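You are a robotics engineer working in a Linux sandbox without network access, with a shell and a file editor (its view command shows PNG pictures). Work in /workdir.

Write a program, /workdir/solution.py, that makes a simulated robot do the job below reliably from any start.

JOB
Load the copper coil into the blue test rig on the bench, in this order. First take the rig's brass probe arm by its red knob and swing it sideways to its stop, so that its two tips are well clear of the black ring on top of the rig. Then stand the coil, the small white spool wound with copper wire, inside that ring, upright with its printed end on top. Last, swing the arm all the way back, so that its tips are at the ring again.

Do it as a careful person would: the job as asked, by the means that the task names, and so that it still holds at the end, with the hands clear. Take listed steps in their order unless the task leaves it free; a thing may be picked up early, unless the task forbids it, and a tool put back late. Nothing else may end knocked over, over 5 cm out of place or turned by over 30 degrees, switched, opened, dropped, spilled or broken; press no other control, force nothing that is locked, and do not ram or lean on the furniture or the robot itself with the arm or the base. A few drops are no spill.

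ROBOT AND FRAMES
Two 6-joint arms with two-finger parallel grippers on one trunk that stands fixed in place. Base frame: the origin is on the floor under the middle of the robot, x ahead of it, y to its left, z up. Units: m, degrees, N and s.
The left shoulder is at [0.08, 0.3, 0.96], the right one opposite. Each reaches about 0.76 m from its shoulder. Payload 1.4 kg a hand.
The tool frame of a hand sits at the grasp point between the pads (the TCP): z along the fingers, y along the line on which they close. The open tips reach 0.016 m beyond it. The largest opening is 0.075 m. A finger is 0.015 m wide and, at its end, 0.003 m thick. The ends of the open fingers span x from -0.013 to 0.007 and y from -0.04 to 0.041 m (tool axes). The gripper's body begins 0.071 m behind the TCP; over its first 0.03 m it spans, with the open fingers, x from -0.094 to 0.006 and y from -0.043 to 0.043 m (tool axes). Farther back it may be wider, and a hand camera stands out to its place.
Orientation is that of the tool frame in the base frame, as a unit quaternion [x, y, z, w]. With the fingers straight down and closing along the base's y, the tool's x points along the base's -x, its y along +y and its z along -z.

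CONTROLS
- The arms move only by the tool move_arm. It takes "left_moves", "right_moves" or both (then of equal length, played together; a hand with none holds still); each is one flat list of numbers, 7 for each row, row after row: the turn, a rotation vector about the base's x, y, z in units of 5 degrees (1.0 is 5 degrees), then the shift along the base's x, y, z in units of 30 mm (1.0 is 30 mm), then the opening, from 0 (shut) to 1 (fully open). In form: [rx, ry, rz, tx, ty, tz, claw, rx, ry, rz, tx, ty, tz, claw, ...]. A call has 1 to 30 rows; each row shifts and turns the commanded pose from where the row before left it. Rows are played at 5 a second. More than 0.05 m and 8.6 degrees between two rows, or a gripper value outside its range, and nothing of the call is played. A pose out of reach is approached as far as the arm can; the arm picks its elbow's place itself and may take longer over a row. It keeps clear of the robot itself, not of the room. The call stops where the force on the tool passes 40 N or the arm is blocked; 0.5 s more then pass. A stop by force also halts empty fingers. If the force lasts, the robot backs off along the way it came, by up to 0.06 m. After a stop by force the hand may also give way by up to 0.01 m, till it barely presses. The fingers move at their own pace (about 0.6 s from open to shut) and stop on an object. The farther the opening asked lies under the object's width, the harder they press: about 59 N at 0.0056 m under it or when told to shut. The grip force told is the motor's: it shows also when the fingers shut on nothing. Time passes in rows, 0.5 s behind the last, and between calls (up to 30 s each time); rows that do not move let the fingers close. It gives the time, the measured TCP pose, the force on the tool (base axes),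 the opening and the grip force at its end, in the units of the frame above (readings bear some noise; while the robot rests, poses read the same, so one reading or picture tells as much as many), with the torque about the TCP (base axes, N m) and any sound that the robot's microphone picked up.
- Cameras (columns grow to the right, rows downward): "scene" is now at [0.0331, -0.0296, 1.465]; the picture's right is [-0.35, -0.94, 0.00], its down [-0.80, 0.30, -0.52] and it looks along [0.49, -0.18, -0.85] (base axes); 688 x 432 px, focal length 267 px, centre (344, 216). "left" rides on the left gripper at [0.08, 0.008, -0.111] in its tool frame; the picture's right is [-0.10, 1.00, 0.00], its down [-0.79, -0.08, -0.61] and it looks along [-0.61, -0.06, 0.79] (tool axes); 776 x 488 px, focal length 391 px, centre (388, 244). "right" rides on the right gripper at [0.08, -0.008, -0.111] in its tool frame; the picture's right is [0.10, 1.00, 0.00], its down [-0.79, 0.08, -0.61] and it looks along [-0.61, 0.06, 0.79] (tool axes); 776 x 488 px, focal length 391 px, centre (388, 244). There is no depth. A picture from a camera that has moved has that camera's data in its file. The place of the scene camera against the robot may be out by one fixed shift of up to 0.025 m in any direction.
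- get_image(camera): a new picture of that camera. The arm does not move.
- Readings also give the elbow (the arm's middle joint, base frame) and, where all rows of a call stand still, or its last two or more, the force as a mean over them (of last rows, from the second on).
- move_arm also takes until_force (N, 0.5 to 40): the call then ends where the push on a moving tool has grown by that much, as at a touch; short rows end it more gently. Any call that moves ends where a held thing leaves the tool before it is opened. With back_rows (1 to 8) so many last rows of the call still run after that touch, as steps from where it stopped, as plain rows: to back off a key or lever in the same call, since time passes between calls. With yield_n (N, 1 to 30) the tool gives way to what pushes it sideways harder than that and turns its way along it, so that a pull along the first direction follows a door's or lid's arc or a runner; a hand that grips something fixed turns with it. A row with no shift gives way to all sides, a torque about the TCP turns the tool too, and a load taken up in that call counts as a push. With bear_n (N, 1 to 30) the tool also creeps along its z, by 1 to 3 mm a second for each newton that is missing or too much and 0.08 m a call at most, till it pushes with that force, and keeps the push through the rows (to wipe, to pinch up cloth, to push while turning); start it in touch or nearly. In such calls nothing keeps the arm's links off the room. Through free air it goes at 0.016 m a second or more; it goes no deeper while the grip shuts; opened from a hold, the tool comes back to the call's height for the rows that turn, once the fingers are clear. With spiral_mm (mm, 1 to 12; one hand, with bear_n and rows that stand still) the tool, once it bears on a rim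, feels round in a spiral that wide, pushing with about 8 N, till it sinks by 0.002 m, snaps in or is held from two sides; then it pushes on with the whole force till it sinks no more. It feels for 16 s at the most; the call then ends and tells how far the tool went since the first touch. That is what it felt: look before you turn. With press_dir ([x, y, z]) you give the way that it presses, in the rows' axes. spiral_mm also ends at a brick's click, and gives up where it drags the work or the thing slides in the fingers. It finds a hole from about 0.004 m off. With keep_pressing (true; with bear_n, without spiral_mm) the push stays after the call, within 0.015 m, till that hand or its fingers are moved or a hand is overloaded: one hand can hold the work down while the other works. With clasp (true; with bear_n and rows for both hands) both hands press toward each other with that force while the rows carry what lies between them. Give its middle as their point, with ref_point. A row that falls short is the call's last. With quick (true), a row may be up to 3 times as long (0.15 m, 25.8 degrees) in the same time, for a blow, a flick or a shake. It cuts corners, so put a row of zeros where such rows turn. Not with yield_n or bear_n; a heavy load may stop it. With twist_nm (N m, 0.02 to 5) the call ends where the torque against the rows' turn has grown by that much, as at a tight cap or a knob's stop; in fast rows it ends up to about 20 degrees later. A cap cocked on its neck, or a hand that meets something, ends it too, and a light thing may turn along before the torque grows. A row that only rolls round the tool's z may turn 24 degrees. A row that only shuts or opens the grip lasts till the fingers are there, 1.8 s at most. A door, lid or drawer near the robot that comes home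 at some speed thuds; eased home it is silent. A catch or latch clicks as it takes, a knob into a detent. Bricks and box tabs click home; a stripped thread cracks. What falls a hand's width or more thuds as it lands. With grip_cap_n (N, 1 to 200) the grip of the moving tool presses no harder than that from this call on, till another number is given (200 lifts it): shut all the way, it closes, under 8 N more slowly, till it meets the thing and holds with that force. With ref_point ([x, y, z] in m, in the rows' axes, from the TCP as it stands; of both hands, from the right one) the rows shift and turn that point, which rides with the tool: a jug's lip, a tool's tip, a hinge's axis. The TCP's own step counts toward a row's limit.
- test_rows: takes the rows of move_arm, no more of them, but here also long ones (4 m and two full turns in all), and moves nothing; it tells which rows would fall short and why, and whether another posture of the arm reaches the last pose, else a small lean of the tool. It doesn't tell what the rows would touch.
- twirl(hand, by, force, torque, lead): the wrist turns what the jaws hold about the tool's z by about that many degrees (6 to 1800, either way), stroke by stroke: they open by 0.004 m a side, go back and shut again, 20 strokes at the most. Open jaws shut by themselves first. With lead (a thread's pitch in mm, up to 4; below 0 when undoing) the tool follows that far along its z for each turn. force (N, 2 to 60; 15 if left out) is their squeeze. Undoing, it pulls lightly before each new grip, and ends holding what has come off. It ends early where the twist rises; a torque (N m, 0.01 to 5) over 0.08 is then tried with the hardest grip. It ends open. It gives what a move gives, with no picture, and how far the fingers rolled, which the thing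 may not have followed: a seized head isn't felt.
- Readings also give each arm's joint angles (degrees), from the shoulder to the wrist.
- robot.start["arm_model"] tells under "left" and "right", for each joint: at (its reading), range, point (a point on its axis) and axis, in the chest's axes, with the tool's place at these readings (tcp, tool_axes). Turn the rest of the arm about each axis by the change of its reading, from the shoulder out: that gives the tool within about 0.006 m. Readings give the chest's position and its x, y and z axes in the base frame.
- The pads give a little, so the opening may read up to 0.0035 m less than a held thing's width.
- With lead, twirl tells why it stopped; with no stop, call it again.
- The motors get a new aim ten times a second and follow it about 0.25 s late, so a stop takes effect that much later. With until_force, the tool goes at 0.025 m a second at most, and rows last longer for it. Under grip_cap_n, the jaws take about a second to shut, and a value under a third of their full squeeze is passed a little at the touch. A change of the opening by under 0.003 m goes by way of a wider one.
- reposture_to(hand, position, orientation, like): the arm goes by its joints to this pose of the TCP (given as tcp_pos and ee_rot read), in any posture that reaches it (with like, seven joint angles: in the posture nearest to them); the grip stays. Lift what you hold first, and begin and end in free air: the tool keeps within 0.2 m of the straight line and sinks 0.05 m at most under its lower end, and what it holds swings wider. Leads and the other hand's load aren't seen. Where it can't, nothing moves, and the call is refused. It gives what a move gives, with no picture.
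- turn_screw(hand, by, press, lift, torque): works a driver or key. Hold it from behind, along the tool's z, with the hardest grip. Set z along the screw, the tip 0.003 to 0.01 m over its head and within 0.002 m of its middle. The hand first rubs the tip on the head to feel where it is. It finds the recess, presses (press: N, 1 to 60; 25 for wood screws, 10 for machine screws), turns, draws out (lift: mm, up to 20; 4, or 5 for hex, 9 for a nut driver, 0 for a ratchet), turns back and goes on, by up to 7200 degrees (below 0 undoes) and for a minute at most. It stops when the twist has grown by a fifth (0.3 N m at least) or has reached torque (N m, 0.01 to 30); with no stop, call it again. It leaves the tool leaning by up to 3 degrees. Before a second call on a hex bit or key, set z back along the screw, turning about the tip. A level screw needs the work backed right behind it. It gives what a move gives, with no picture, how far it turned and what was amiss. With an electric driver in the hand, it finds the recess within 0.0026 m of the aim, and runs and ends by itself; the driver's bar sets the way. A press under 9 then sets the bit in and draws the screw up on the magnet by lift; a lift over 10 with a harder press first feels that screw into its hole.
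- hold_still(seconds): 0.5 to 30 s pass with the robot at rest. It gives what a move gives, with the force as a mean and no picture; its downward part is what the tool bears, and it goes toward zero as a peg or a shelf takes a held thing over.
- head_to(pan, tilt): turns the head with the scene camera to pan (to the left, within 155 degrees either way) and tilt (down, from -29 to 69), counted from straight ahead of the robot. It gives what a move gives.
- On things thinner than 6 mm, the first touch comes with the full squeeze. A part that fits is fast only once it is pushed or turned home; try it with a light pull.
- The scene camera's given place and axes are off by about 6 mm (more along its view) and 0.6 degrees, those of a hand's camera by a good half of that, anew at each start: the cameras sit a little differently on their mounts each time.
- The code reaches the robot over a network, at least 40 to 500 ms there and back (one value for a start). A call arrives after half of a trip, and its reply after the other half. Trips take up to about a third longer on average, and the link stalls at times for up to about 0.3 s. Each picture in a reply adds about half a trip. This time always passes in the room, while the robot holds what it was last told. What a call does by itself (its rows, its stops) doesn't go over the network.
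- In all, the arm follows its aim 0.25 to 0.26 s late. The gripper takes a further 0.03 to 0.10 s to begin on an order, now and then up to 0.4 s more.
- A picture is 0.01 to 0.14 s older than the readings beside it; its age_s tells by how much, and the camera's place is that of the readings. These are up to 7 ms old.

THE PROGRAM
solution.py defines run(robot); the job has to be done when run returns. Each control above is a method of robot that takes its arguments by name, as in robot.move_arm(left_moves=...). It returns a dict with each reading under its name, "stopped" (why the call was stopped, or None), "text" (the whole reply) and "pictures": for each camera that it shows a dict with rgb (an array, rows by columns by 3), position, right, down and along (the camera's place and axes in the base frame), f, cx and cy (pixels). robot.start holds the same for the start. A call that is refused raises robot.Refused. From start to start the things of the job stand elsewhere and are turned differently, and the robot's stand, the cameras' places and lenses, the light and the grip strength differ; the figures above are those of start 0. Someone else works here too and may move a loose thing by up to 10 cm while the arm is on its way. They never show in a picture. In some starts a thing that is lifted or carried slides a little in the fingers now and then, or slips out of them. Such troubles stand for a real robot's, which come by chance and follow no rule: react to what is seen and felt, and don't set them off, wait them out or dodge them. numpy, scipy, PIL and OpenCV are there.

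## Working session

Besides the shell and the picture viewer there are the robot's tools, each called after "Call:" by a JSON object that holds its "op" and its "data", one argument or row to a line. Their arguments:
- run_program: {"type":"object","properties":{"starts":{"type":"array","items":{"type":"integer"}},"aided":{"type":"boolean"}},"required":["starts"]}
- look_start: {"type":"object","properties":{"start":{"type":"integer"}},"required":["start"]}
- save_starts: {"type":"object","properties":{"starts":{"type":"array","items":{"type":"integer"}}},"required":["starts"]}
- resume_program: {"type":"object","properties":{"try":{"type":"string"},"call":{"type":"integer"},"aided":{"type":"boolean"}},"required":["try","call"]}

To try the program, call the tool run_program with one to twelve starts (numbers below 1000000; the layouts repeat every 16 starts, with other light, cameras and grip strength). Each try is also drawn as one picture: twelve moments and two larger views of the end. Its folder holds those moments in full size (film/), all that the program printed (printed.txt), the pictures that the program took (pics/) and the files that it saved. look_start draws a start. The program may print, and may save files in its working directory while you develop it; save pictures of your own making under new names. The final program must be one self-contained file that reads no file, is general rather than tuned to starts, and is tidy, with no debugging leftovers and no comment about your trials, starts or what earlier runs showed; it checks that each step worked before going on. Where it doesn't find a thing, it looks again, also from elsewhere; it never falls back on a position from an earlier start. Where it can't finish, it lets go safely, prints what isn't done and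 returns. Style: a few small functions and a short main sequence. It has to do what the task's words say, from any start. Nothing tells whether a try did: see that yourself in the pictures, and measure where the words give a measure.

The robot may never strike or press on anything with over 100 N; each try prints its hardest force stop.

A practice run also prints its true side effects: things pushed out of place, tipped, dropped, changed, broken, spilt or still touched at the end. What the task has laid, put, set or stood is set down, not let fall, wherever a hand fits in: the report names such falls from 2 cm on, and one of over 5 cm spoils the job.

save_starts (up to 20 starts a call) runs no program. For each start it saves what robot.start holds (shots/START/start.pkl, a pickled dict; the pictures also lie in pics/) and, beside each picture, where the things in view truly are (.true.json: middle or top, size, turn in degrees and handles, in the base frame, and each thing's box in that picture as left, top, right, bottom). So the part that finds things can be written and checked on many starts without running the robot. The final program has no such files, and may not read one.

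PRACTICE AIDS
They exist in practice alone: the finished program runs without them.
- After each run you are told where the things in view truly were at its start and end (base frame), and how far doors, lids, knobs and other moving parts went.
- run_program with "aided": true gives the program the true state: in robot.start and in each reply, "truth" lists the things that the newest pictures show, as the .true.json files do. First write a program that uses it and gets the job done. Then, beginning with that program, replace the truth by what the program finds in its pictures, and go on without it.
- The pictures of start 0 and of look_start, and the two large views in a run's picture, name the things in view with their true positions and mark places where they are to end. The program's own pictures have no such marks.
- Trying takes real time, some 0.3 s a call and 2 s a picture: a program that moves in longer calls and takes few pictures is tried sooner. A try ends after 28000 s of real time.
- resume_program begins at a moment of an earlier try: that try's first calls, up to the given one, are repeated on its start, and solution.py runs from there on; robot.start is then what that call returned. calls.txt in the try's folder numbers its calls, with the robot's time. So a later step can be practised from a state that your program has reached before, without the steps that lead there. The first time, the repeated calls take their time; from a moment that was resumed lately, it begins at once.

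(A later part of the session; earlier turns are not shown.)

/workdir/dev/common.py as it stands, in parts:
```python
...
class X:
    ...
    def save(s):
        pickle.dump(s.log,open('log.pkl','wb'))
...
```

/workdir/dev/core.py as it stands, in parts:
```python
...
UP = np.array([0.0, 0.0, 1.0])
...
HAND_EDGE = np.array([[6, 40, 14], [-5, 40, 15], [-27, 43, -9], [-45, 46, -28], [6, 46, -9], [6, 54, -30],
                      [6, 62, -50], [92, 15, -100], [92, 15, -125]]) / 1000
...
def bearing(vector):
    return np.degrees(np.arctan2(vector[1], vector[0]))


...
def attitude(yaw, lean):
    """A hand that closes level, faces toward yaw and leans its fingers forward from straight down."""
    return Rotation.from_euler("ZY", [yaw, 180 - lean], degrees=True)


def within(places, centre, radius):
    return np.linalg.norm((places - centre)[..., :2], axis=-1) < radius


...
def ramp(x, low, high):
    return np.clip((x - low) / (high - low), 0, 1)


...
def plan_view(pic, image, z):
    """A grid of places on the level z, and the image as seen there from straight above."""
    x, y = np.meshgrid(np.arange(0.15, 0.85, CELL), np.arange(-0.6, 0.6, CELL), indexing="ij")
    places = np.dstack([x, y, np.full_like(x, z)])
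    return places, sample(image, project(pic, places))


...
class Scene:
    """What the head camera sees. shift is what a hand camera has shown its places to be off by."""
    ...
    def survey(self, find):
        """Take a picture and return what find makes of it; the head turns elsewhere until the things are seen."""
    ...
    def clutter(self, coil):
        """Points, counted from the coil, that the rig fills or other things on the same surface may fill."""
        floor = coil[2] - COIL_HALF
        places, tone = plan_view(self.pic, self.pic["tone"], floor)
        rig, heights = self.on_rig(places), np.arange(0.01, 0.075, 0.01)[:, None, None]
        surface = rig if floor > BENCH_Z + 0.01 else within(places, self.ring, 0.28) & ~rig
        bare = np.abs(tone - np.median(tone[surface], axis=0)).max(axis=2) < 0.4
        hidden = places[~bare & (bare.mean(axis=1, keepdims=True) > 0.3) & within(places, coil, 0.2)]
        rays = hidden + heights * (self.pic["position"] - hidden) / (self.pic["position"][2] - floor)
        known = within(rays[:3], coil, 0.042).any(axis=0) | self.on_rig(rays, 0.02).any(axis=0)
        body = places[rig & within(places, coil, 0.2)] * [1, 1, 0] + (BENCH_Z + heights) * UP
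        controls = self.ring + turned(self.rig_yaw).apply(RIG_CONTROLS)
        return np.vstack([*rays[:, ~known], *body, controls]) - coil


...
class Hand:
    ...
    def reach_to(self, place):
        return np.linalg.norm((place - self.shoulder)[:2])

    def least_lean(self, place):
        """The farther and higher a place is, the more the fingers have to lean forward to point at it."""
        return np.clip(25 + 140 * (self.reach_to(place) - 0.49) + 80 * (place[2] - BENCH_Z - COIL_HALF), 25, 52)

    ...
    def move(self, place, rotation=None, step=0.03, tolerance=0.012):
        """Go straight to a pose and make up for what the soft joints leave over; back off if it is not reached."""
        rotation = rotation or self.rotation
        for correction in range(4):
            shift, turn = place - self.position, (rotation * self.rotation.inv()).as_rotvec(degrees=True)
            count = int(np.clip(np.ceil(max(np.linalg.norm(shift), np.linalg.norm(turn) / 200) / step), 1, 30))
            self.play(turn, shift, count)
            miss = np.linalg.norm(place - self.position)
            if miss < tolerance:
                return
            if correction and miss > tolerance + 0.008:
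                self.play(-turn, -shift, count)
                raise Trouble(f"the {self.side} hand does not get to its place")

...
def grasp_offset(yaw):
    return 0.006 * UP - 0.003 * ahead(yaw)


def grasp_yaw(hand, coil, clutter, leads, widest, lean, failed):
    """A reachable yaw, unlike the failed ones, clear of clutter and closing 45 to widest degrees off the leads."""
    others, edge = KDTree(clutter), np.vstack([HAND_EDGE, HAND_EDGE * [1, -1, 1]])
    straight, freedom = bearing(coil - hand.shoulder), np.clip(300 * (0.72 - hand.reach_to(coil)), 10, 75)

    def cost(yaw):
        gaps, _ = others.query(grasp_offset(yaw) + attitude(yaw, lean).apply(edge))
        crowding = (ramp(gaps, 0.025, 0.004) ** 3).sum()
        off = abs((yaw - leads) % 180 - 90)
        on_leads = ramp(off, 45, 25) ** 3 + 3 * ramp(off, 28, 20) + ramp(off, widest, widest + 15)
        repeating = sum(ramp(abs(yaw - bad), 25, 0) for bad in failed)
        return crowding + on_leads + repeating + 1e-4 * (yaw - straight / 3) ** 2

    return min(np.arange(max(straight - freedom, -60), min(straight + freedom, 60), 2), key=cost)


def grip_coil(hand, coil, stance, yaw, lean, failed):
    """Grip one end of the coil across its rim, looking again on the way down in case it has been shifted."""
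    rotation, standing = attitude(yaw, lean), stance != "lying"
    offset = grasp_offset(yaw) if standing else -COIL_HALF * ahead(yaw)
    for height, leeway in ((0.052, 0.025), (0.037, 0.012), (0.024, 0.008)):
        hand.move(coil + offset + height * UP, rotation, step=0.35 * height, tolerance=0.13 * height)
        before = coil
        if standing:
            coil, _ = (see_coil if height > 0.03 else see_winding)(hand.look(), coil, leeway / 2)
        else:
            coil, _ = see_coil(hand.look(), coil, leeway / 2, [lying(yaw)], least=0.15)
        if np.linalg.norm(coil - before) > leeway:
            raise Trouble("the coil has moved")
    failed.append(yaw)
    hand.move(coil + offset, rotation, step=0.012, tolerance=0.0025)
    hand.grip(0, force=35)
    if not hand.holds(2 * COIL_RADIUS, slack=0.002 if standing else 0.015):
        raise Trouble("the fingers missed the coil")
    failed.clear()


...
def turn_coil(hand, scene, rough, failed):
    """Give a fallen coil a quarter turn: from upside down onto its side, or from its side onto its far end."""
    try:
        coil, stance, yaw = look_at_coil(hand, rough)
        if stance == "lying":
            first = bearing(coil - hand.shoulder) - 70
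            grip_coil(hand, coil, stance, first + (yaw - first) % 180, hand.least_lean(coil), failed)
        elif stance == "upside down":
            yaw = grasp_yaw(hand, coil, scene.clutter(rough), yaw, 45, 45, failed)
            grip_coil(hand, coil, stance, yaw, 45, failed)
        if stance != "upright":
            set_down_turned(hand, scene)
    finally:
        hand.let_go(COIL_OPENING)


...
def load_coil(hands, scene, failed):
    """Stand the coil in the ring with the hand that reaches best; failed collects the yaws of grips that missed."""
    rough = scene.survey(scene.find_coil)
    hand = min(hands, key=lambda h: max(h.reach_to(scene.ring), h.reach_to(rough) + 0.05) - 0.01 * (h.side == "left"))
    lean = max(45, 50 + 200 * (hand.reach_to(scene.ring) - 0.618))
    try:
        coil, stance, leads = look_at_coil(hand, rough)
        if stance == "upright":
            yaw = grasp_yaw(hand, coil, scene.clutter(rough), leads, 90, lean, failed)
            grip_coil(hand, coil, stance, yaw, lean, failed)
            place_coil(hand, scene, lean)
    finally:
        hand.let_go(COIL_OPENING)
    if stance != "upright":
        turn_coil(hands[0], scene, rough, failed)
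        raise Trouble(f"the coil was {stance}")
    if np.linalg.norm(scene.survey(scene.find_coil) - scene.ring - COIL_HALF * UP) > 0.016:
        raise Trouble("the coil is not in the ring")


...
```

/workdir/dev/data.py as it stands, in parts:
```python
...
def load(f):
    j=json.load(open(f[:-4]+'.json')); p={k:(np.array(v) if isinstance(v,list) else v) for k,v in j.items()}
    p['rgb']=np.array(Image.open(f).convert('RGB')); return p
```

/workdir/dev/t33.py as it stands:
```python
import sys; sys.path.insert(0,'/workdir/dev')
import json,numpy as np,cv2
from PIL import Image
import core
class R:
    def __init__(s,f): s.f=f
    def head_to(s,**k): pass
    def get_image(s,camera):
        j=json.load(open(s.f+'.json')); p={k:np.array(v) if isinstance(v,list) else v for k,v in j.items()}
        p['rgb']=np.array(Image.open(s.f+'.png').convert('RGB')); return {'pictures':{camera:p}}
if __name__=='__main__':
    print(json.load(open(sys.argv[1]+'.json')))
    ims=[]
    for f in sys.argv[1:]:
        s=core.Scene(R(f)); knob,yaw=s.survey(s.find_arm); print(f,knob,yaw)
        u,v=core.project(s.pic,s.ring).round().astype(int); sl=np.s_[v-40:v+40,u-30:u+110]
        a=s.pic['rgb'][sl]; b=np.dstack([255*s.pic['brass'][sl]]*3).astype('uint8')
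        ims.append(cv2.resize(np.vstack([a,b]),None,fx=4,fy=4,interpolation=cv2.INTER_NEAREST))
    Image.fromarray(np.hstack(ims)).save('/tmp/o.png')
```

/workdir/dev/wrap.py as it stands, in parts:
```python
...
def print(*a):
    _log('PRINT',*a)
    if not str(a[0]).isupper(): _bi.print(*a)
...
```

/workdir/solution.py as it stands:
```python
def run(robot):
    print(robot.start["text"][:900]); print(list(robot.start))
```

Call:
{"op": "resume_program", "data": {
  "try": "runs/020_start2003",
  "call": 48
}}

```text
start 2003: the program ran to its end; ended at 100 s after 0 calls; force stops 0; side effects: test coil is still touched; picture: runs/023_start2003/film.png
truly, at the start (base frame, m): driver test rig contact arm middle [0.577, -0.15, 0.969], turned to 60.0 degrees (shut 0.0, open 60.0); inductor coil middle [0.394, -0.046, 0.874], turned -31.0 degrees; driver test rig cradle top [0.6, 0.0, 0.935], turned -90.0 degrees; capacitor middle [0.38, 0.26, 0.874], turned -90.0 degrees; capacitor middle [0.38, 0.355, 0.872], turned -90.0 degrees; power resistor middle [0.38, 0.45, 0.867], turned -90.0 degrees; woofer middle [0.44, -0.26, 0.895], turned -90.0 degrees; coil winder crank middle [0.39, -0.515, 0.956], turned to 0.0 degrees (shut 0.0, open 360.0); coil winder chuck middle [0.485, -0.49, 0.995], turned to 0.0 degrees (shut 0.0, open 360.0); component meter power switch middle [0.558, 0.322, 0.895], turned to -25.0 degrees (shut -25.0, open 25.0); component meter range dial middle [0.56, 0.38, 0.9], turned to 0.0 degrees (shut 0.0, open 120.0); driver test rig power switch middle [0.468, -0.11, 0.888], turned to -25.0 degrees (shut -25.0, open 25.0); driver test rig sweep button middle [0.471, -0.07, 0.893], slid to -0.0 (shut 0.0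, open 0.004); woofer middle [0.64, -0.26, 0.895], turned -90.0 degrees; coil winder supply spool middle [0.65, -0.49, 0.943], turned to 0.0 degrees (shut 0.0, open 360.0); crossover drawer middle [0.504, -0.66, 0.73], slid to 0.0 (shut 0.0, open 0.38)
truly, at the end (base frame, m): driver test rig contact arm middle [0.554, -0.11, 0.969], turned to 0.0 degrees (shut 0.0, open 60.0); inductor coil middle [0.606, 0.006, 0.983], turned -34.0 degrees; driver test rig cradle top [0.6, 0.0, 0.935], turned -90.0 degrees; driver test rig sweep button middle [0.471, -0.07, 0.893], slid to -0.0 (shut 0.0, open 0.004); driver test rig power switch middle [0.468, -0.11, 0.888], turned to -25.0 degrees (shut -25.0, open 25.0); coil winder crank middle [0.39, -0.515, 0.956], turned to 0.0 degrees (shut 0.0, open 360.0); coil winder chuck middle [0.485, -0.49, 0.995], turned to 0.0 degrees (shut 0.0, open 360.0); driver test rig cord middle [0.802, -0.074, 0.869]; coil winder reset button middle [0.421, -0.435, 0.89], slid to -0.0 (shut 0.0, open 0.004); woofer middle [0.44, -0.26, 0.895], turned -90.0 degrees; woofer middle [0.64, -0.26, 0.895], turned -90.0 degrees; hand tool drawer middle [0.504, -0.02, 0.73], slid to 0.0 (shut 0.0, open 0.38); driver test rig plug middle [0.857, -0.14, 0.935], turned -90.0 degrees; male connector drawer middle [0.893, 0.076, 1.168], slid to 0.0 (shut 0.0, open 0.125); capacitor middle [0.38, 0.26, 0.874], turned -90.0 degrees; component meter plug middle [0.857, 0.28, 0.935], turned -90.0 degrees
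truly, parts that move: driver test rig contact arm turns from 0 (shut) to 60 (open) degrees: 60 at the start, -0 to 60 on the way, 0 at the end; coil winder crank turns from 0 (shut) to 360 (open) degrees: 0 at the start, 0 to 0 on the way, 0 at the end; coil winder chuck turns from 0 (shut) to 360 (open) degrees: 0 at the start, 0 to 0 on the way, 0 at the end; component meter power switch turns from -25 (shut) to 25 (open) degrees: -25 at the start, -25 to -25 on the way, -25 at the end; component meter range dial turns from 0 (shut) to 120 (open) degrees: 0 at the start, 0 to 0 on the way, 0 at the end; driver test rig power switch turns from -25 (shut) to 25 (open) degrees: -25 at the start, -25 to -25 on the way, -25 at the end; driver test rig sweep button slides from 0 (shut) to 4 (open) mm: -0 at the start, -0 to -0 on the way, -0 at the end; coil winder supply spool turns from 0 (shut) to 360 (open) degrees: 0 at the start, 0 to 0 on the way, 0 at the end
time: 99.9
left_tcp_pos: [0.6053, -0.0036, 1.0025]
left_ee_rot: [0.229, 0.881, -0.104, 0.401]
left_ft_force: [-13.2, 9.2, -6.7]
left_ft_torque: [-0.12, -0.13, -0.06]
left_grip_width: 0.0555
left_grip_force: 35.3
left_joint angles: [29.1, 52.7, 0.0, 34.2, 44.1, 90.1, 0.0]
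left_elbow: [0.261, 0.1879, 1.1202]
right_tcp_pos: [0.329, -0.359, 1.1258]
right_ee_rot: [0.004, 0.905, 0.004, 0.426]
right_ft_force: [0.3, 0.5, 0.4]
right_ft_torque: [-0.03, 0.0, -0.02]
right_grip_width: 0.075
right_grip_force: 0.0
right_joint angles: [-19.6, -26.8, 0.0, 102.4, 55.7, 74.8, -12.2]
right_elbow: [-0.0331, -0.267, 1.1958]
left joints allow a turn about the tool's z of: [120.0, -120.0]
chest position: [-0.0002, 0.0, 0.96]
chest axes: [[1.0, 0.0, 0.0], [0.0, 1.0, 0.0], [0.0, 0.0, 1.0]]
head pan, tilt: [0.0, 52.1]
['stopped', 'text', 'time', 'left_tcp_pos', 'left_ee_rot', 'left_ft_force', 'left_ft_torque', 'left_grip_width', 'left_grip_force', 'left_joint angles', 'left_elbow', 'right_tcp_pos', 'right_ee_rot', 'right_ft_force', 'right_ft_torque', 'right_grip_width', 'right_grip_force', 'right_joint angles', 'right_elbow', "left joints allow a turn about the tool's z of", 'chest position', 'chest axes', 'head pan, tilt', 'pictures', 'arm_model']
```

```bash
cd /workdir; cp dev/final_v1.py solution.py; python - <<'E'
s=open('dev/core.py').read()
def rep(a,b,n=1):
    global s
    assert s.count(a)==n,(a,s.count(a)); s=s.replace(a,b)
rep('''            miss = np.linalg.norm(place - self.position)
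            if miss < tolerance:
                return
            if correction and miss > tolerance + 0.008:
''','''            miss = place - self.position
            if np.linalg.norm(miss) < tolerance:
                return
            if correction and miss @ shift > (tolerance + 0.008) * np.linalg.norm(shift):
''')
rep("back off if it is not reached.","back off if the hand is held up.")
old=s[s.index("def grasp_yaw"):s.index("def grip_coil")]
new='''def grasp_yaw(hand, coil, clutter, leads, widest, lean, tried):
    """A reachable yaw, new at this place, that comes down past the clutter and closes 45 to widest off the leads."""
    others, edge = KDTree(clutter), np.vstack([HAND_EDGE, HAND_EDGE * [1, -1, 1]])
    way_down = np.arange(0, 0.05, 0.01)[:, None, None] * UP
    straight, freedom = bearing(coil - hand.shoulder), np.clip(300 * (0.72 - hand.reach_to(coil)), 10, 75)

    def cost(yaw):
        gaps, _ = others.query(grasp_offset(yaw) + attitude(yaw, lean).apply(edge) + way_down)
        crowding = (ramp(gaps.min(axis=0), 0.025, 0.004) ** 3).sum()
        off = abs((yaw - leads) % 180 - 90)
        on_leads = ramp(off, 45, 25) ** 3 + 3 * ramp(off, 28, 20) + ramp(off, widest, widest + 15)
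        repeating = sum(ramp(abs(yaw - old), 25, 0) for place, old in tried if within(place, coil, 0.025))
        return crowding + on_leads + repeating + 1e-4 * (yaw - straight / 3) ** 2

    best = min(np.arange(max(straight - freedom, -60), min(straight + freedom, 60), 2), key=cost)
    tried.append((coil, best))
    return best


'''
s=s.replace(old,new)
rep("def grip_coil(hand, coil, stance, yaw, lean, failed):","def grip_coil(hand, coil, stance, yaw, lean):")
rep("    failed.append(yaw)\n","")
rep("    failed.clear()\n","")
rep("hand.least_lean(coil), failed)","hand.least_lean(coil))")
rep("grip_coil(hand, coil, stance, yaw, 45, failed)","grip_coil(hand, coil, stance, yaw, 45)")
rep("grip_coil(hand, coil, stance, yaw, lean, failed)","grip_coil(hand, coil, stance, yaw, lean)")
rep("failed collects the yaws of grips that missed.","tried collects the places and yaws of grips.")
s=s.replace("failed)","tried)")
open('dev/core.py','w').write(s)
E
grep -n "failed\|tried" dev/core.py
cat > dev/t36.py <<'E'
import sys; sys.path.insert(0,'/workdir/dev')
import numpy as np,core
from core import *
from t33 import R
s=Scene(R('/workdir/runs/020_start2009/pics/047_scene')); rough=s.survey(s.find_coil); print(rough,s.ring)
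C=s.clutter(rough); others=KDTree(C); edge=np.vstack([HAND_EDGE,HAND_EDGE*[1,-1,1]]); way=np.arange(0,.05,.01)[:,None,None]*UP
w=np.array([.44,-.31])-[.6,-.05]+s.ring[:2]-rough[:2]; print('woofer rel',w,np.linalg.norm(w),bearing(w))
for yaw in range(-60,61,6):
    P=grasp_offset(yaw)+attitude(yaw,48).apply(edge); g,_=others.query(P+way)
    off=abs((yaw-39)%180-90)
    print(yaw,'old %.2f new %.2f'%((ramp(g[0],.025,.004)**3).sum(),(ramp(g.min(0),.025,.004)**3).sum()),'mingap %.0f'%(1000*g.min()),'true %.0f'%(1000*(np.linalg.norm(P[P[:,2]<.06,:2]-w,axis=1).min()-.082)),'leads %.2f'%(ramp(off,45,25)**3+3*ramp(off,28,20)))
E
python dev/t36.py
```

```text
443:def grasp_yaw(hand, coil, clutter, leads, widest, lean, tried):
454:        repeating = sum(ramp(abs(yaw - old), 25, 0) for place, old in tried if within(place, coil, 0.025))
458:    tried.append((coil, best))
491:def turn_coil(hand, scene, rough, tried):
499:            yaw = grasp_yaw(hand, coil, scene.clutter(rough), yaw, 45, 45, tried)
540:def load_coil(hands, scene, tried):
541:    """Stand the coil in the ring with the hand that reaches best; tried collects the places and yaws of grips."""
548:            yaw = grasp_yaw(hand, coil, scene.clutter(rough), leads, 90, lean, tried)
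554:        turn_coil(hands[0], scene, rough, tried)
[ 0.384 -0.222  0.874] [ 0.576 -0.058  0.935]
woofer rel [ 0.032 -0.096] 0.10119288512538807 -71.56505117707786
-60 old 3.50 new 5.80 mingap 2 true 8 leads 4.00
-54 old 3.99 new 6.51 mingap 2 true 4 leads 4.00
-48 old 3.94 new 6.96 mingap 3 true -1 leads 4.00
-42 old 4.13 new 7.04 mingap 2 true -5 leads 4.00
-36 old 3.11 new 5.63 mingap 2 true -9 leads 4.00
-30 old 3.28 new 5.35 mingap 2 true -12 leads 3.62
-24 old 3.51 new 5.56 mingap 2 true -15 leads 1.10
-18 old 3.62 new 6.24 mingap 2 true -18 leads 0.22
-12 old 4.01 new 6.70 mingap 2 true -21 leads 0.03
-6 old 4.51 new 6.94 mingap 2 true -24 leads 0.00
0 old 5.46 new 6.95 mingap 1 true -26 leads 0.00
6 old 5.56 new 6.94 mingap 1 true -27 leads 0.00
12 old 5.46 new 6.94 mingap 1 true -27 leads 0.00
18 old 5.40 new 6.94 mingap 1 true -27 leads 0.00
24 old 5.37 new 7.04 mingap 1 true -31 leads 0.00
30 old 5.31 new 7.69 mingap 1 true -38 leads 0.00
36 old 5.45 new 8.40 mingap 1 true -45 leads 0.00
42 old 6.71 new 9.23 mingap 1 true -51 leads 0.00
48 old 6.66 new 9.55 mingap 1 true -55 leads 0.00
54 old 6.84 new 8.54 mingap 1 true -57 leads 0.00
60 old 6.26 new 8.12 mingap 1 true -55 leads 0.00
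```

```bash
cd /workdir; cat >> dev/t36.py <<'E'
from PIL import Image, ImageDraw
places,rgb=plan_view(s.pic,s.pic['rgb'],BENCH_Z)
i,j=np.unravel_index(np.linalg.norm(places[...,:2]-rough[:2],axis=2).argmin(),places.shape[:2])
crop=rgb[i-80:i+80,j-80:j+80][::-1,::-1]; ims=[Image.fromarray(crop.copy()).resize((480,480),Image.LANCZOS)]
for h in (.01,.07):
    im=ims[0].copy(); d=ImageDraw.Draw(im)
    for p in C[abs(C[:,2]+COIL_HALF-h)<.003]: d.point((240-p[1]*1500,240-p[0]*1500),fill=(255,0,0))
    for c,r in ((w,.082),((0,0),.028)): d.ellipse((240-(c[1]+r)*1500,240-(c[0]+r)*1500,240-(c[1]-r)*1500,240-(c[0]-r)*1500),outline=(0,255,0))
    ims.append(im)
Image.fromarray(np.hstack(ims)).save('/tmp/o.png')
E
python dev/t36.py >/dev/null; python - <<'E'
import json,glob
j=json.load(open(glob.glob('/workdir/shots/9/pics/*scene.true.json')[0]))
for t in (j if isinstance(j,list) else j.get('things',j)):
    if 'woofer' in str(t): print(t); break
E
```

```text
{'name': 'woofer', 'centre': [0.44, -0.31, 0.895], 'size': [0.162, 0.162, 0.071], 'yaw': -90.0, 'tilt': 0, 'foot_top_z': [0.86, 0.931], 'box': [399, 183, 461, 232]}
```

View /tmp/o.png

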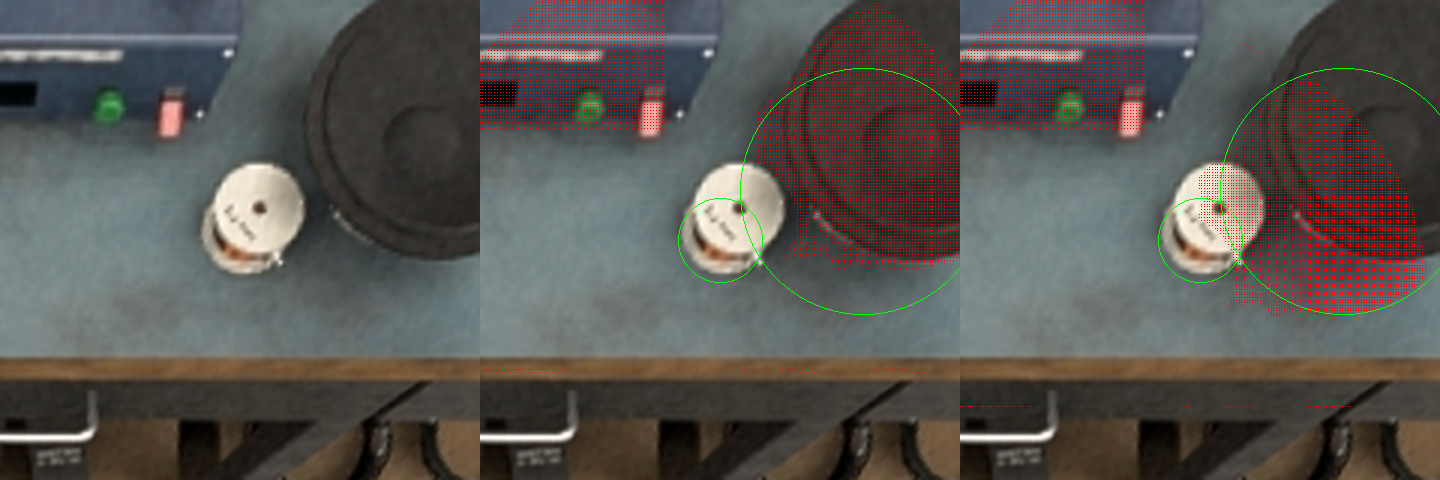

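```bash
cd /workdir; python - <<'E'
s=open('dev/core.py').read()
a='''        hidden = places[~bare & (bare.mean(axis=1, keepdims=True) > 0.3) & within(places, coil, 0.2)]
'''
b='''        covered = cv2.medianBlur((~bare & (bare.mean(axis=1, keepdims=True) > 0.3)).astype(np.uint8), 5)
        hidden = places[(covered > 0) & within(places, coil, 0.2)]
'''
assert a in s; open('dev/core.py','w').write(s.replace(a,b))
E
cat > dev/t37.py <<'E'
import sys; sys.path.insert(0,'/workdir/dev')
import numpy as np,core,glob
from core import *
from t33 import R
from multiprocessing import Pool
def f(d):
    out=[]; seen=[]
    for p in sorted(glob.glob(d+'/pics/*scene.png'))[3:]:
        s=Scene(R(p[:-4]))
        try: rough=s.survey(s.find_coil)
        except Trouble: continue
        if any(np.linalg.norm(rough-q)<.03 for q in seen) or within(rough,s.ring,.02): continue
        seen.append(rough); C=s.clutter(rough); r=np.linalg.norm(C[:,:2],axis=1)
        out.append((round(r.min()*1000),int((r<.028).sum()),p[14:-10],np.round(1000*(rough-s.ring)).astype(int).tolist()))
    return out
with Pool(2) as P: A=sum(P.map(f,[d for d in sorted(glob.glob('/workdir/runs/0*')) if int(d[14:17])>=10]),[])
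print(len(A))
for a in sorted(A)[:22]: print(*a)
E
timeout 560 python dev/t37.py
```

```text
(no output)
```

```bash
cd /workdir; ls dev; wc -l dev/core.py solution.py; diff solution.py dev/core.py; pgrep -af t37 | head
```

```text
brief.py
common.py
core.py
core_v1.py
core_v2.py
core_v3.py
core_v4.py
data.py
e1.py
e2.py
final_v1.py
kin.py
mont.py
ov.py
prelude.py
sh.py
sum.py
t1.py
t10.py
t11.py
t12.py
t13.py
t14.py
t15.py
t16.py
t17.py
t18.py
t19.py
t2.py
t20.py
t21.py
t22.py
t3.py
t30.py
t31.py
t32.py
t33.py
t34.py
t35.py
t36.py
t37.py
t4.py
t5.py
t6.py
t7.py
t8.py
t9.py
vis.py
wrap.py
  587 dev/core.py
  585 solution.py
 1172 total
300c300,301
<         hidden = places[~bare & (bare.mean(axis=1, keepdims=True) > 0.3) & within(places, coil, 0.2)]
---
>         covered = cv2.medianBlur((~bare & (bare.mean(axis=1, keepdims=True) > 0.3)).astype(np.uint8), 5)
>         hidden = places[(covered > 0) & within(places, coil, 0.2)]
342c343
<         """Go straight to a pose and make up for what the soft joints leave over; back off if it is not reached."""
---
>         """Go straight to a pose and make up for what the soft joints leave over; back off if the hand is held up."""
348,349c349,350
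<             miss = np.linalg.norm(place - self.position)
<             if miss < tolerance:
---
>             miss = place - self.position
>             if np.linalg.norm(miss) < tolerance:
351c352
<             if correction and miss > tolerance + 0.008:
---
>             if correction and miss @ shift > (tolerance + 0.008) * np.linalg.norm(shift):
443,444c444,445
< def grasp_yaw(hand, coil, clutter, leads, widest, lean, failed):
<     """A reachable yaw, unlike the failed ones, clear of clutter and closing 45 to widest degrees off the leads."""
---
> def grasp_yaw(hand, coil, clutter, leads, widest, lean, tried):
>     """A reachable yaw, new at this place, that comes down past the clutter and closes 45 to widest off the leads."""
445a447
>     way_down = np.arange(0, 0.05, 0.01)[:, None, None] * UP
449,450c451,452
<         gaps, _ = others.query(grasp_offset(yaw) + attitude(yaw, lean).apply(edge))
<         crowding = (ramp(gaps, 0.025, 0.004) ** 3).sum()
---
>         gaps, _ = others.query(grasp_offset(yaw) + attitude(yaw, lean).apply(edge) + way_down)
>         crowding = (ramp(gaps.min(axis=0), 0.025, 0.004) ** 3).sum()
453c455
<         repeating = sum(ramp(abs(yaw - bad), 25, 0) for bad in failed)
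---
>         repeating = sum(ramp(abs(yaw - old), 25, 0) for place, old in tried if within(place, coil, 0.025))
456c458,460
<     return min(np.arange(max(straight - freedom, -60), min(straight + freedom, 60), 2), key=cost)
---
>     best = min(np.arange(max(straight - freedom, -60), min(straight + freedom, 60), 2), key=cost)
>     tried.append((coil, best))
>     return best
459c463
< def grip_coil(hand, coil, stance, yaw, lean, failed):
---
> def grip_coil(hand, coil, stance, yaw, lean):
472d475
<     failed.append(yaw)
477d479
<     failed.clear()
490c492
< def turn_coil(hand, scene, rough, failed):
---
> def turn_coil(hand, scene, rough, tried):
496c498
<             grip_coil(hand, coil, stance, first + (yaw - first) % 180, hand.least_lean(coil), failed)
---
>             grip_coil(hand, coil, stance, first + (yaw - first) % 180, hand.least_lean(coil))
498,499c500,501
<             yaw = grasp_yaw(hand, coil, scene.clutter(rough), yaw, 45, 45, failed)
<             grip_coil(hand, coil, stance, yaw, 45, failed)
---
>             yaw = grasp_yaw(hand, coil, scene.clutter(rough), yaw, 45, 45, tried)
>             grip_coil(hand, coil, stance, yaw, 45)
539,540c541,542
< def load_coil(hands, scene, failed):
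<     """Stand the coil in the ring with the hand that reaches best; failed collects the yaws of grips that missed."""
---
> def load_coil(hands, scene, tried):
>     """Stand the coil in the ring with the hand that reaches best; tried collects the places and yaws of grips."""
547,548c549,550
<             yaw = grasp_yaw(hand, coil, scene.clutter(rough), leads, 90, lean, failed)
<             grip_coil(hand, coil, stance, yaw, lean, failed)
---
>             yaw = grasp_yaw(hand, coil, scene.clutter(rough), leads, 90, lean, tried)
>             grip_coil(hand, coil, stance, yaw, lean)
553c555
<         turn_coil(hands[0], scene, rough, failed)
---
>         turn_coil(hands[0], scene, rough, tried)
```

```bash
cd /workdir; cat dev/core.py | sed -n 1,330p
```

```text
"""Load the copper coil into the test rig: swing the probe arm clear, stand the coil in the ring, swing it back.

The scene camera finds things roughly. The hand cameras then fit each thing's outline and guide the last
centimetres, since the arms' readings are off by some millimetres and degrees. A step that fails begins again
with a new look, and a coil that has fallen over is first turned back onto its blank end. Units: m, degrees, N.
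"""
import cv2
import numpy as np
from scipy.spatial import ConvexHull, KDTree
from scipy.spatial.transform import Rotation

UP = np.array([0.0, 0.0, 1.0])
STILL = np.zeros(3)
STANDING = np.zeros(2)
CELL = 0.002

# The bench, the rig and the coil. Places on the rig count from the middle of the ring's floor.
BENCH_Z, RIG_Z, BAR_Z, KNOB_Z = 0.86, 0.935, 0.968, 0.978
RIG_CORNERS = np.array([[-0.12, -0.13], [0.12, 0.1]])
RIG_CONTROLS = np.array([[-140, -60, -40], [-140, -80, -40], [-146, -103, -50], [-146, -117, -50]]) / 1000
RING_INNER, RING_OUTER, RING_HEIGHT = 0.046, 0.058, 0.012
KNOB_HALF, KNOB_TO_PIVOT, ARM_TRAVEL = np.array([0.01, 0.01, 0.012]), 0.1, 60.0
COIL_RADIUS, COIL_HALF, FLANGE, WINDING, LEAD_RADIUS = 0.028, 0.014, 0.003, 0.021, 0.0345

# One side of the open hand, in tool axes: the end of a finger, and the points that stand out farthest.
FINGER_END = np.array([[6, 37.5, 14], [6, 39.5, 13.5], [-5, 37.5, 15], [-27, 37.5, -9], [6, 44, -13]]) / 1000
HAND_EDGE = np.array([[6, 40, 14], [-5, 40, 15], [-27, 43, -9], [-45, 46, -28], [6, 46, -9], [6, 54, -30],
                      [6, 62, -50], [92, 15, -100], [92, 15, -125]]) / 1000
MAX_OPENING, COIL_OPENING = 0.075, 0.068


class Trouble(Exception):
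    """A step did not work out."""


# ---------------------------------------------------------------- geometry

def ahead(yaw):
    return np.array([np.cos(np.radians(yaw)), np.sin(np.radians(yaw)), 0.0])


def bearing(vector):
    return np.degrees(np.arctan2(vector[1], vector[0]))


def turned(yaw):
    return Rotation.from_euler("z", yaw, degrees=True)


def attitude(yaw, lean):
    """A hand that closes level, faces toward yaw and leans its fingers forward from straight down."""
    return Rotation.from_euler("ZY", [yaw, 180 - lean], degrees=True)


def within(places, centre, radius):
    return np.linalg.norm((places - centre)[..., :2], axis=-1) < radius


def drum(radius, low, high):
    return np.array([radius * ahead(yaw) + z * UP for z in (low, high) for yaw in np.arange(0, 360, 7.5)])


def bevelled_block(half, bevel):
    signs = np.array([[x, y, z] for x in (-1, 1) for y in (-1, 1) for z in (-1, 1)])
    return np.vstack([signs * (half - bevel * (1 - axis)) for axis in np.eye(3)])


# ---------------------------------------------------------------- pictures

def take_picture(robot, camera, shift):
    """A picture whose camera's place is corrected by shift, with its log brightness per colour as tone."""
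    pic = robot.get_image(camera=camera)["pictures"][camera]
    rgb = cv2.GaussianBlur(pic["rgb"].astype(np.float32) / 255, (0, 0), 0.7)
    return dict(pic, position=pic["position"] + shift, smooth=rgb, tone=np.log(rgb + 0.08))


def project(pic, points):
    seen = (points - pic["position"]) @ np.array([pic["right"], pic["down"], pic["along"]]).T
    pixels = pic["f"] * seen[..., :2] / np.maximum(seen[..., 2:], 1e-3) + [pic["cx"] - 0.5, pic["cy"] - 0.5]
    return pixels.astype(np.float32)


def sample(image, pixels):
    return cv2.remap(image, pixels, None, cv2.INTER_LINEAR, borderMode=cv2.BORDER_REPLICATE)


def ramp(x, low, high):
    return np.clip((x - low) / (high - low), 0, 1)


# ---------------------------------------------------------------- the hand cameras

def outline(pic, solid, count=60):
    """Evenly spaced points on the outline of a convex solid, and their outward normals in the picture."""
    pixels = project(pic, solid)
    start = ConvexHull(pixels).vertices
    end = np.roll(start, -1)
    edges = pixels[end] - pixels[start]
    lengths = np.linalg.norm(edges, axis=1)
    at = np.interp(np.linspace(0, lengths.sum(), count, endpoint=False),
                   np.r_[0, lengths.cumsum()], np.arange(len(start) + 1))
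    i, part = at.astype(int), (at % 1)[:, None]
    normals = (edges / lengths[:, None])[i, ::-1] * np.float32([1, -1])
    return solid[start[i]] * (1 - part) + solid[end[i]] * part, normals


def tilts(poses):
    return Rotation.from_rotvec(poses[..., 3:] @ np.eye(3)[:2])


def match(pic, parts, poses, gap):
    """For each pose (x, y, z and two tilts), how clearly each part's image drops across that part's outline."""
    first, turns, score = tilts(poses[0]), tilts(poses).as_matrix().transpose(0, 2, 1), 0
    for solid, image in parts:
        points, normals = outline(pic, first.apply(solid) + poses[0, :3])
        pixels = project(pic, first.inv().apply(points - poses[0, :3]) @ turns + poses[:, None, :3])
        image = cv2.GaussianBlur(image, (0, 0), gap / 2)
        drop = sample(image, pixels - gap * normals) - sample(image, pixels + gap * normals)
        score += np.tanh(np.maximum(drop, 0)).mean(axis=1) / len(parts)
    return score


def search(pic, parts, middle, scale, first_gap):
    """The best score and pose near middle, by a random search that narrows round its best poses."""
    rng = np.random.default_rng(0)
    poses = np.vstack([middle, rng.normal(middle, scale, (8000, 5))])
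    for gap in np.geomspace(first_gap, 1.5, 14).tolist():
        score = match(pic, parts, poses, gap) - 0.005 * (((poses - middle) / scale) ** 2).sum(axis=1)
        best = poses[np.argsort(-score)[:40]]
        ray = best[0, :3] - pic["position"]
        noise = rng.normal(0, 0.6 * gap / pic["f"], (800, 6))
        steps = np.c_[noise[:, :3] * np.linalg.norm(ray) + 4 * noise[:, 5:] * ray, 40 * scale[3:] * noise[:, 3:5]]
        poses = np.vstack([best, np.tile(best, (20, 1)) + steps])
    return score.max(), best[:10].mean(axis=0)


def fit(pic, parts, guess, spread, tilt, least, name, stances=(STANDING,)):
    """The place and tilt of a thing, given about how far it may be off guess and tilted from one of its stances."""
    scale = np.r_[[spread] * 3, [np.radians(tilt)] * 2]
    fits = [search(pic, parts, np.r_[guess, stance], scale, gap) for stance in stances for gap in (9, 4)]
    score, pose = max(fits, key=lambda found: found[0])
    if score < least:
        raise Trouble(f"the hand camera does not see the {name}")
    return pose[:3], tilts(pose)


def see_knob(pic, guess, yaw, spread):
    red, green, _ = cv2.split(pic["tone"])
    parts = [(turned(yaw).apply(bevelled_block(KNOB_HALF, 0.003)), 2 * (red - green))]
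    return fit(pic, parts, guess, spread, 0.5, 0.45, "knob")[0]


def lying(yaw):
    """The stance of a coil on its side, with one end facing back against yaw."""
    return np.pi / 2 * ahead(yaw - 90)[:2]


def see_coil(pic, guess, spread, stances=(STANDING,), least=0.31):
    red, _, blue = cv2.split(pic["tone"])
    parts = [(drum(COIL_RADIUS, COIL_HALF - FLANGE, COIL_HALF), 2 * blue),
             (drum(COIL_RADIUS, -COIL_HALF, FLANGE - COIL_HALF), 2 * blue),
             (drum(WINDING, FLANGE - COIL_HALF, FLANGE), 2.5 * (red - blue))]
    return fit(pic, parts, guess, spread, 4, least, "coil", stances)


def see_winding(pic, guess, spread):
    """The coil seen from the side, where its ends are edge-on and only the copper between them stands out."""
    red, _, blue = cv2.split(pic["tone"])
    inner, toward = COIL_HALF - FLANGE, bearing(pic["position"] - guess)
    brim = [COIL_RADIUS * ahead(toward + side) + inner * UP for side in (-40, 40)]
    parts = [(np.vstack([drum(WINDING, -inner, -inner), brim]), 1.5 * (red - 2 * blue))]
    return fit(pic, parts, guess, spread, 6, 0.55, "coil's winding")


def see_ring(pic, guess, spread):
    blue = 4 * pic["tone"][..., 2]
    parts = [(drum(RING_OUTER, 0, RING_HEIGHT), -blue),
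             (drum(RING_INNER, RING_HEIGHT, RING_HEIGHT), blue), (drum(RING_INNER, 0, 0), blue)]
    return fit(pic, parts, guess, spread, 3, 0.3, "ring")


def see_print(pic, coil, tilt):
    """A vector toward the print on the coil's upper end, the longer the clearer the print is."""
    sides = np.array([ahead(yaw) for yaw in range(0, 360, 3)])
    top = sides[:, None] * np.arange(0.011, 0.0235, 0.0005)[:, None] + COIL_HALF * UP
    tone = sample(pic["tone"][..., 1], project(pic, coil + top @ tilt.as_matrix().T))
    return np.abs(tone - cv2.medianBlur(tone, 5)).mean(axis=1) @ sides / len(sides)


def see_leads(pic, coil, tilt):
    """The yaw of the two thin wires that stand up beside a coil that is upside down."""
    sides = np.array([ahead(yaw) for yaw in range(360)])
    wires = LEAD_RADIUS * sides[:, None] + np.linspace(0, 0.011, 12)[:, None] * UP
    tone = pic["tone"][..., 1]
    thin = np.minimum(np.abs(tone - cv2.medianBlur(tone, 5)), 0.1)
    score = sample(thin, project(pic, coil + wires @ tilt.as_matrix().T)).mean(axis=1)
    return int(np.argmax(score[:180] + score[180:]))


# ---------------------------------------------------------------- the scene camera

def colours(pic):
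    """Maps from 0 to 1 of the rig's blue, the knob's red, brass and copper, with the palest parts taken as grey."""
    palest = pic["smooth"].min(axis=2)
    grey = np.median(pic["smooth"][palest > np.percentile(palest, 80)], axis=0)
    rgb = pic["smooth"] * (grey.mean() / grey)
    r, g, b = cv2.split(rgb / (rgb.max(axis=2, keepdims=True) + 0.1))
    return dict(blue=ramp(b - r, 0.08, 0.22), red=ramp(r - g - 1.7 * np.maximum(g - b, 0), 0.1, 0.45),
                brass=ramp(g - b, 0.1, 0.3) * ramp(r - g, -0.06, 0),
                copper=ramp(r - g, 0.12, 0.25) * ramp(g - b, 0.03, 0.1) * ramp(r - g - 0.8 * (g - b), 0, 0.1))


def plan_view(pic, image, z):
    """A grid of places on the level z, and the image as seen there from straight above."""
    x, y = np.meshgrid(np.arange(0.15, 0.85, CELL), np.arange(-0.6, 0.6, CELL), indexing="ij")
    places = np.dstack([x, y, np.full_like(x, z)])
    return places, sample(image, project(pic, places))


def band(view, inner, outer):
    """The mean of a plan view between two radii round each place."""
    steps = np.arange(-40, 41) * CELL
    radius = np.hypot(steps, steps[:, None])
    kernel = ((radius >= inner) & (radius <= outer)).astype(np.float32)
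    return cv2.filter2D(view, -1, kernel / kernel.sum())


def peak(places, score, least, name):
    if score.max() < least:
        raise Trouble(f"the scene camera does not see the {name}")
    return places.reshape(-1, 3)[score.argmax()]


class Scene:
    """What the head camera sees. shift is what a hand camera has shown its places to be off by."""

    def __init__(self, robot):
        self.robot, self.shift, self.rig_yaw = robot, np.zeros(3), 0.0
        self.pic = self.ring = None

    def survey(self, find):
        """Take a picture and return what find makes of it; the head turns elsewhere until the things are seen."""
        for pan, tilt in ((0, 52), (15, 45), (-15, 60)):
            self.robot.head_to(pan=pan, tilt=tilt)
            pic = take_picture(self.robot, "scene", self.shift)
            self.pic = dict(pic, **colours(pic))
            try:
                self.ring = self.find_ring()
                return find()
            except Trouble as trouble:
                failure = trouble
        raise failure

    def on_rig(self, places, margin=0.0):
        local = ((places - self.ring) @ turned(self.rig_yaw).as_matrix())[..., :2]
        return ((local > RIG_CORNERS[0] - margin) & (local < RIG_CORNERS[1] + margin)).all(axis=-1)

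    def find_ring(self):
        """The middle of the ring's floor: a dark band with blue inside and outside."""
        places, tone = plan_view(self.pic, self.pic["tone"][..., 2], RIG_Z + 0.005)
        _, blue = plan_view(self.pic, self.pic["blue"], RIG_Z + 0.005)
        contrast = np.minimum(band(tone, 0.03, 0.038), band(tone, 0.066, 0.072)) - band(tone, 0.047, 0.056)
        return peak(places, contrast * band(blue, 0.066, 0.072), 0.25, "ring") - 0.005 * UP

    def find_arm(self):
        """The red knob, and the yaw of the brass bar from the knob toward the tips."""
        places, red = plan_view(self.pic, self.pic["red"], KNOB_Z)
        _, brass = plan_view(self.pic, self.pic["brass"], KNOB_Z)
        score = band(red, 0, 0.012) * (band(brass, 0.02, 0.04) > 0.02) * within(places, self.ring, 0.25)
        knob = peak(places, score, 0.4, "knob")
        rays = np.array([ahead(yaw) for yaw in range(-60, 120)])[:, None] * np.arange(0.02, 0.22, CELL)[:, None]
        score = sample(self.pic["brass"], project(self.pic, knob - (KNOB_Z - BAR_Z) * UP + rays)).mean(axis=1)
        yaw = bearing(peak(rays[:, -1], score, 0.2, "probe arm"))
        places, brass = plan_view(self.pic, self.pic["brass"], BAR_Z)
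        along, across = (places - knob) @ ahead(yaw), (places - knob) @ ahead(yaw + 90)
        bar = (brass > 0.2) & (abs(along - 0.12) < 0.1) & (abs(across) < 0.014)
        return knob, yaw + np.degrees(np.polyfit(along[bar], across[bar], 1)[0])

    def find_coil(self):
        """The coil, on the bench or on the rig: a lone white disc or, if it lies on its side, a patch of copper."""
        levels = []
        for floor in (BENCH_Z, RIG_Z):
            places, pale = plan_view(self.pic, self.pic["tone"].min(axis=2), floor + 2 * COIL_HALF)
            white = ramp(pale - np.median(pale[within(places, self.ring, 0.25)]), 0.35, 0.65)
            _, copper = plan_view(self.pic, self.pic["copper"], floor + 2 * COIL_HALF)
            disc = band(white, 0.008, 0.026) - 2 * band(white, 0.036, 0.046)
            patch = band(copper, 0, 0.015) - 3 * band(copper, 0.03, 0.045)
            possible = (self.on_rig(places) == (floor == RIG_Z)) & within(places, self.ring, 0.42)
            levels.append((places, np.maximum(disc, 1.2 * patch) * possible))
        places, scores = map(np.array, zip(*levels))
        return peak(places, scores, 0.55, "coil") - COIL_HALF * UP

    def clutter(self, coil):
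        """Points, counted from the coil, that the rig fills or other things on the same surface may fill."""
        floor = coil[2] - COIL_HALF
        places, tone = plan_view(self.pic, self.pic["tone"], floor)
        rig, heights = self.on_rig(places), np.arange(0.01, 0.075, 0.01)[:, None, None]
        surface = rig if floor > BENCH_Z + 0.01 else within(places, self.ring, 0.28) & ~rig
        bare = np.abs(tone - np.median(tone[surface], axis=0)).max(axis=2) < 0.4
        covered = cv2.medianBlur((~bare & (bare.mean(axis=1, keepdims=True) > 0.3)).astype(np.uint8), 5)
        hidden = places[(covered > 0) & within(places, coil, 0.2)]
        rays = hidden + heights * (self.pic["position"] - hidden) / (self.pic["position"][2] - floor)
        known = within(rays[:3], coil, 0.042).any(axis=0) | self.on_rig(rays, 0.02).any(axis=0)
        body = places[rig & within(places, coil, 0.2)] * [1, 1, 0] + (BENCH_Z + heights) * UP
        controls = self.ring + turned(self.rig_yaw).apply(RIG_CONTROLS)
        return np.vstack([*rays[:, ~known], *body, controls]) - coil


# ---------------------------------------------------------------- the hands

class Hand:
    def __init__(self, robot, side):
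        self.robot, self.side, self.reading = robot, side, robot.start
        self.opening, self.camera_shift = 1.0, np.zeros(3)
        self.shoulder = np.add(robot.start["chest position"], robot.start["arm_model"][side]["point"][0])

    @property
    def position(self):
        return np.array(self.reading[self.side + "_tcp_pos"])

    @property
    def rotation(self):
        return Rotation.from_quat(self.reading[self.side + "_ee_rot"])

    def holds(self, width, slack=0.002):
        return self.opening == 0 and -0.005 < self.reading[self.side + "_grip_width"] - width < slack

    def reach_to(self, place):
        return np.linalg.norm((place - self.shoulder)[:2])
```

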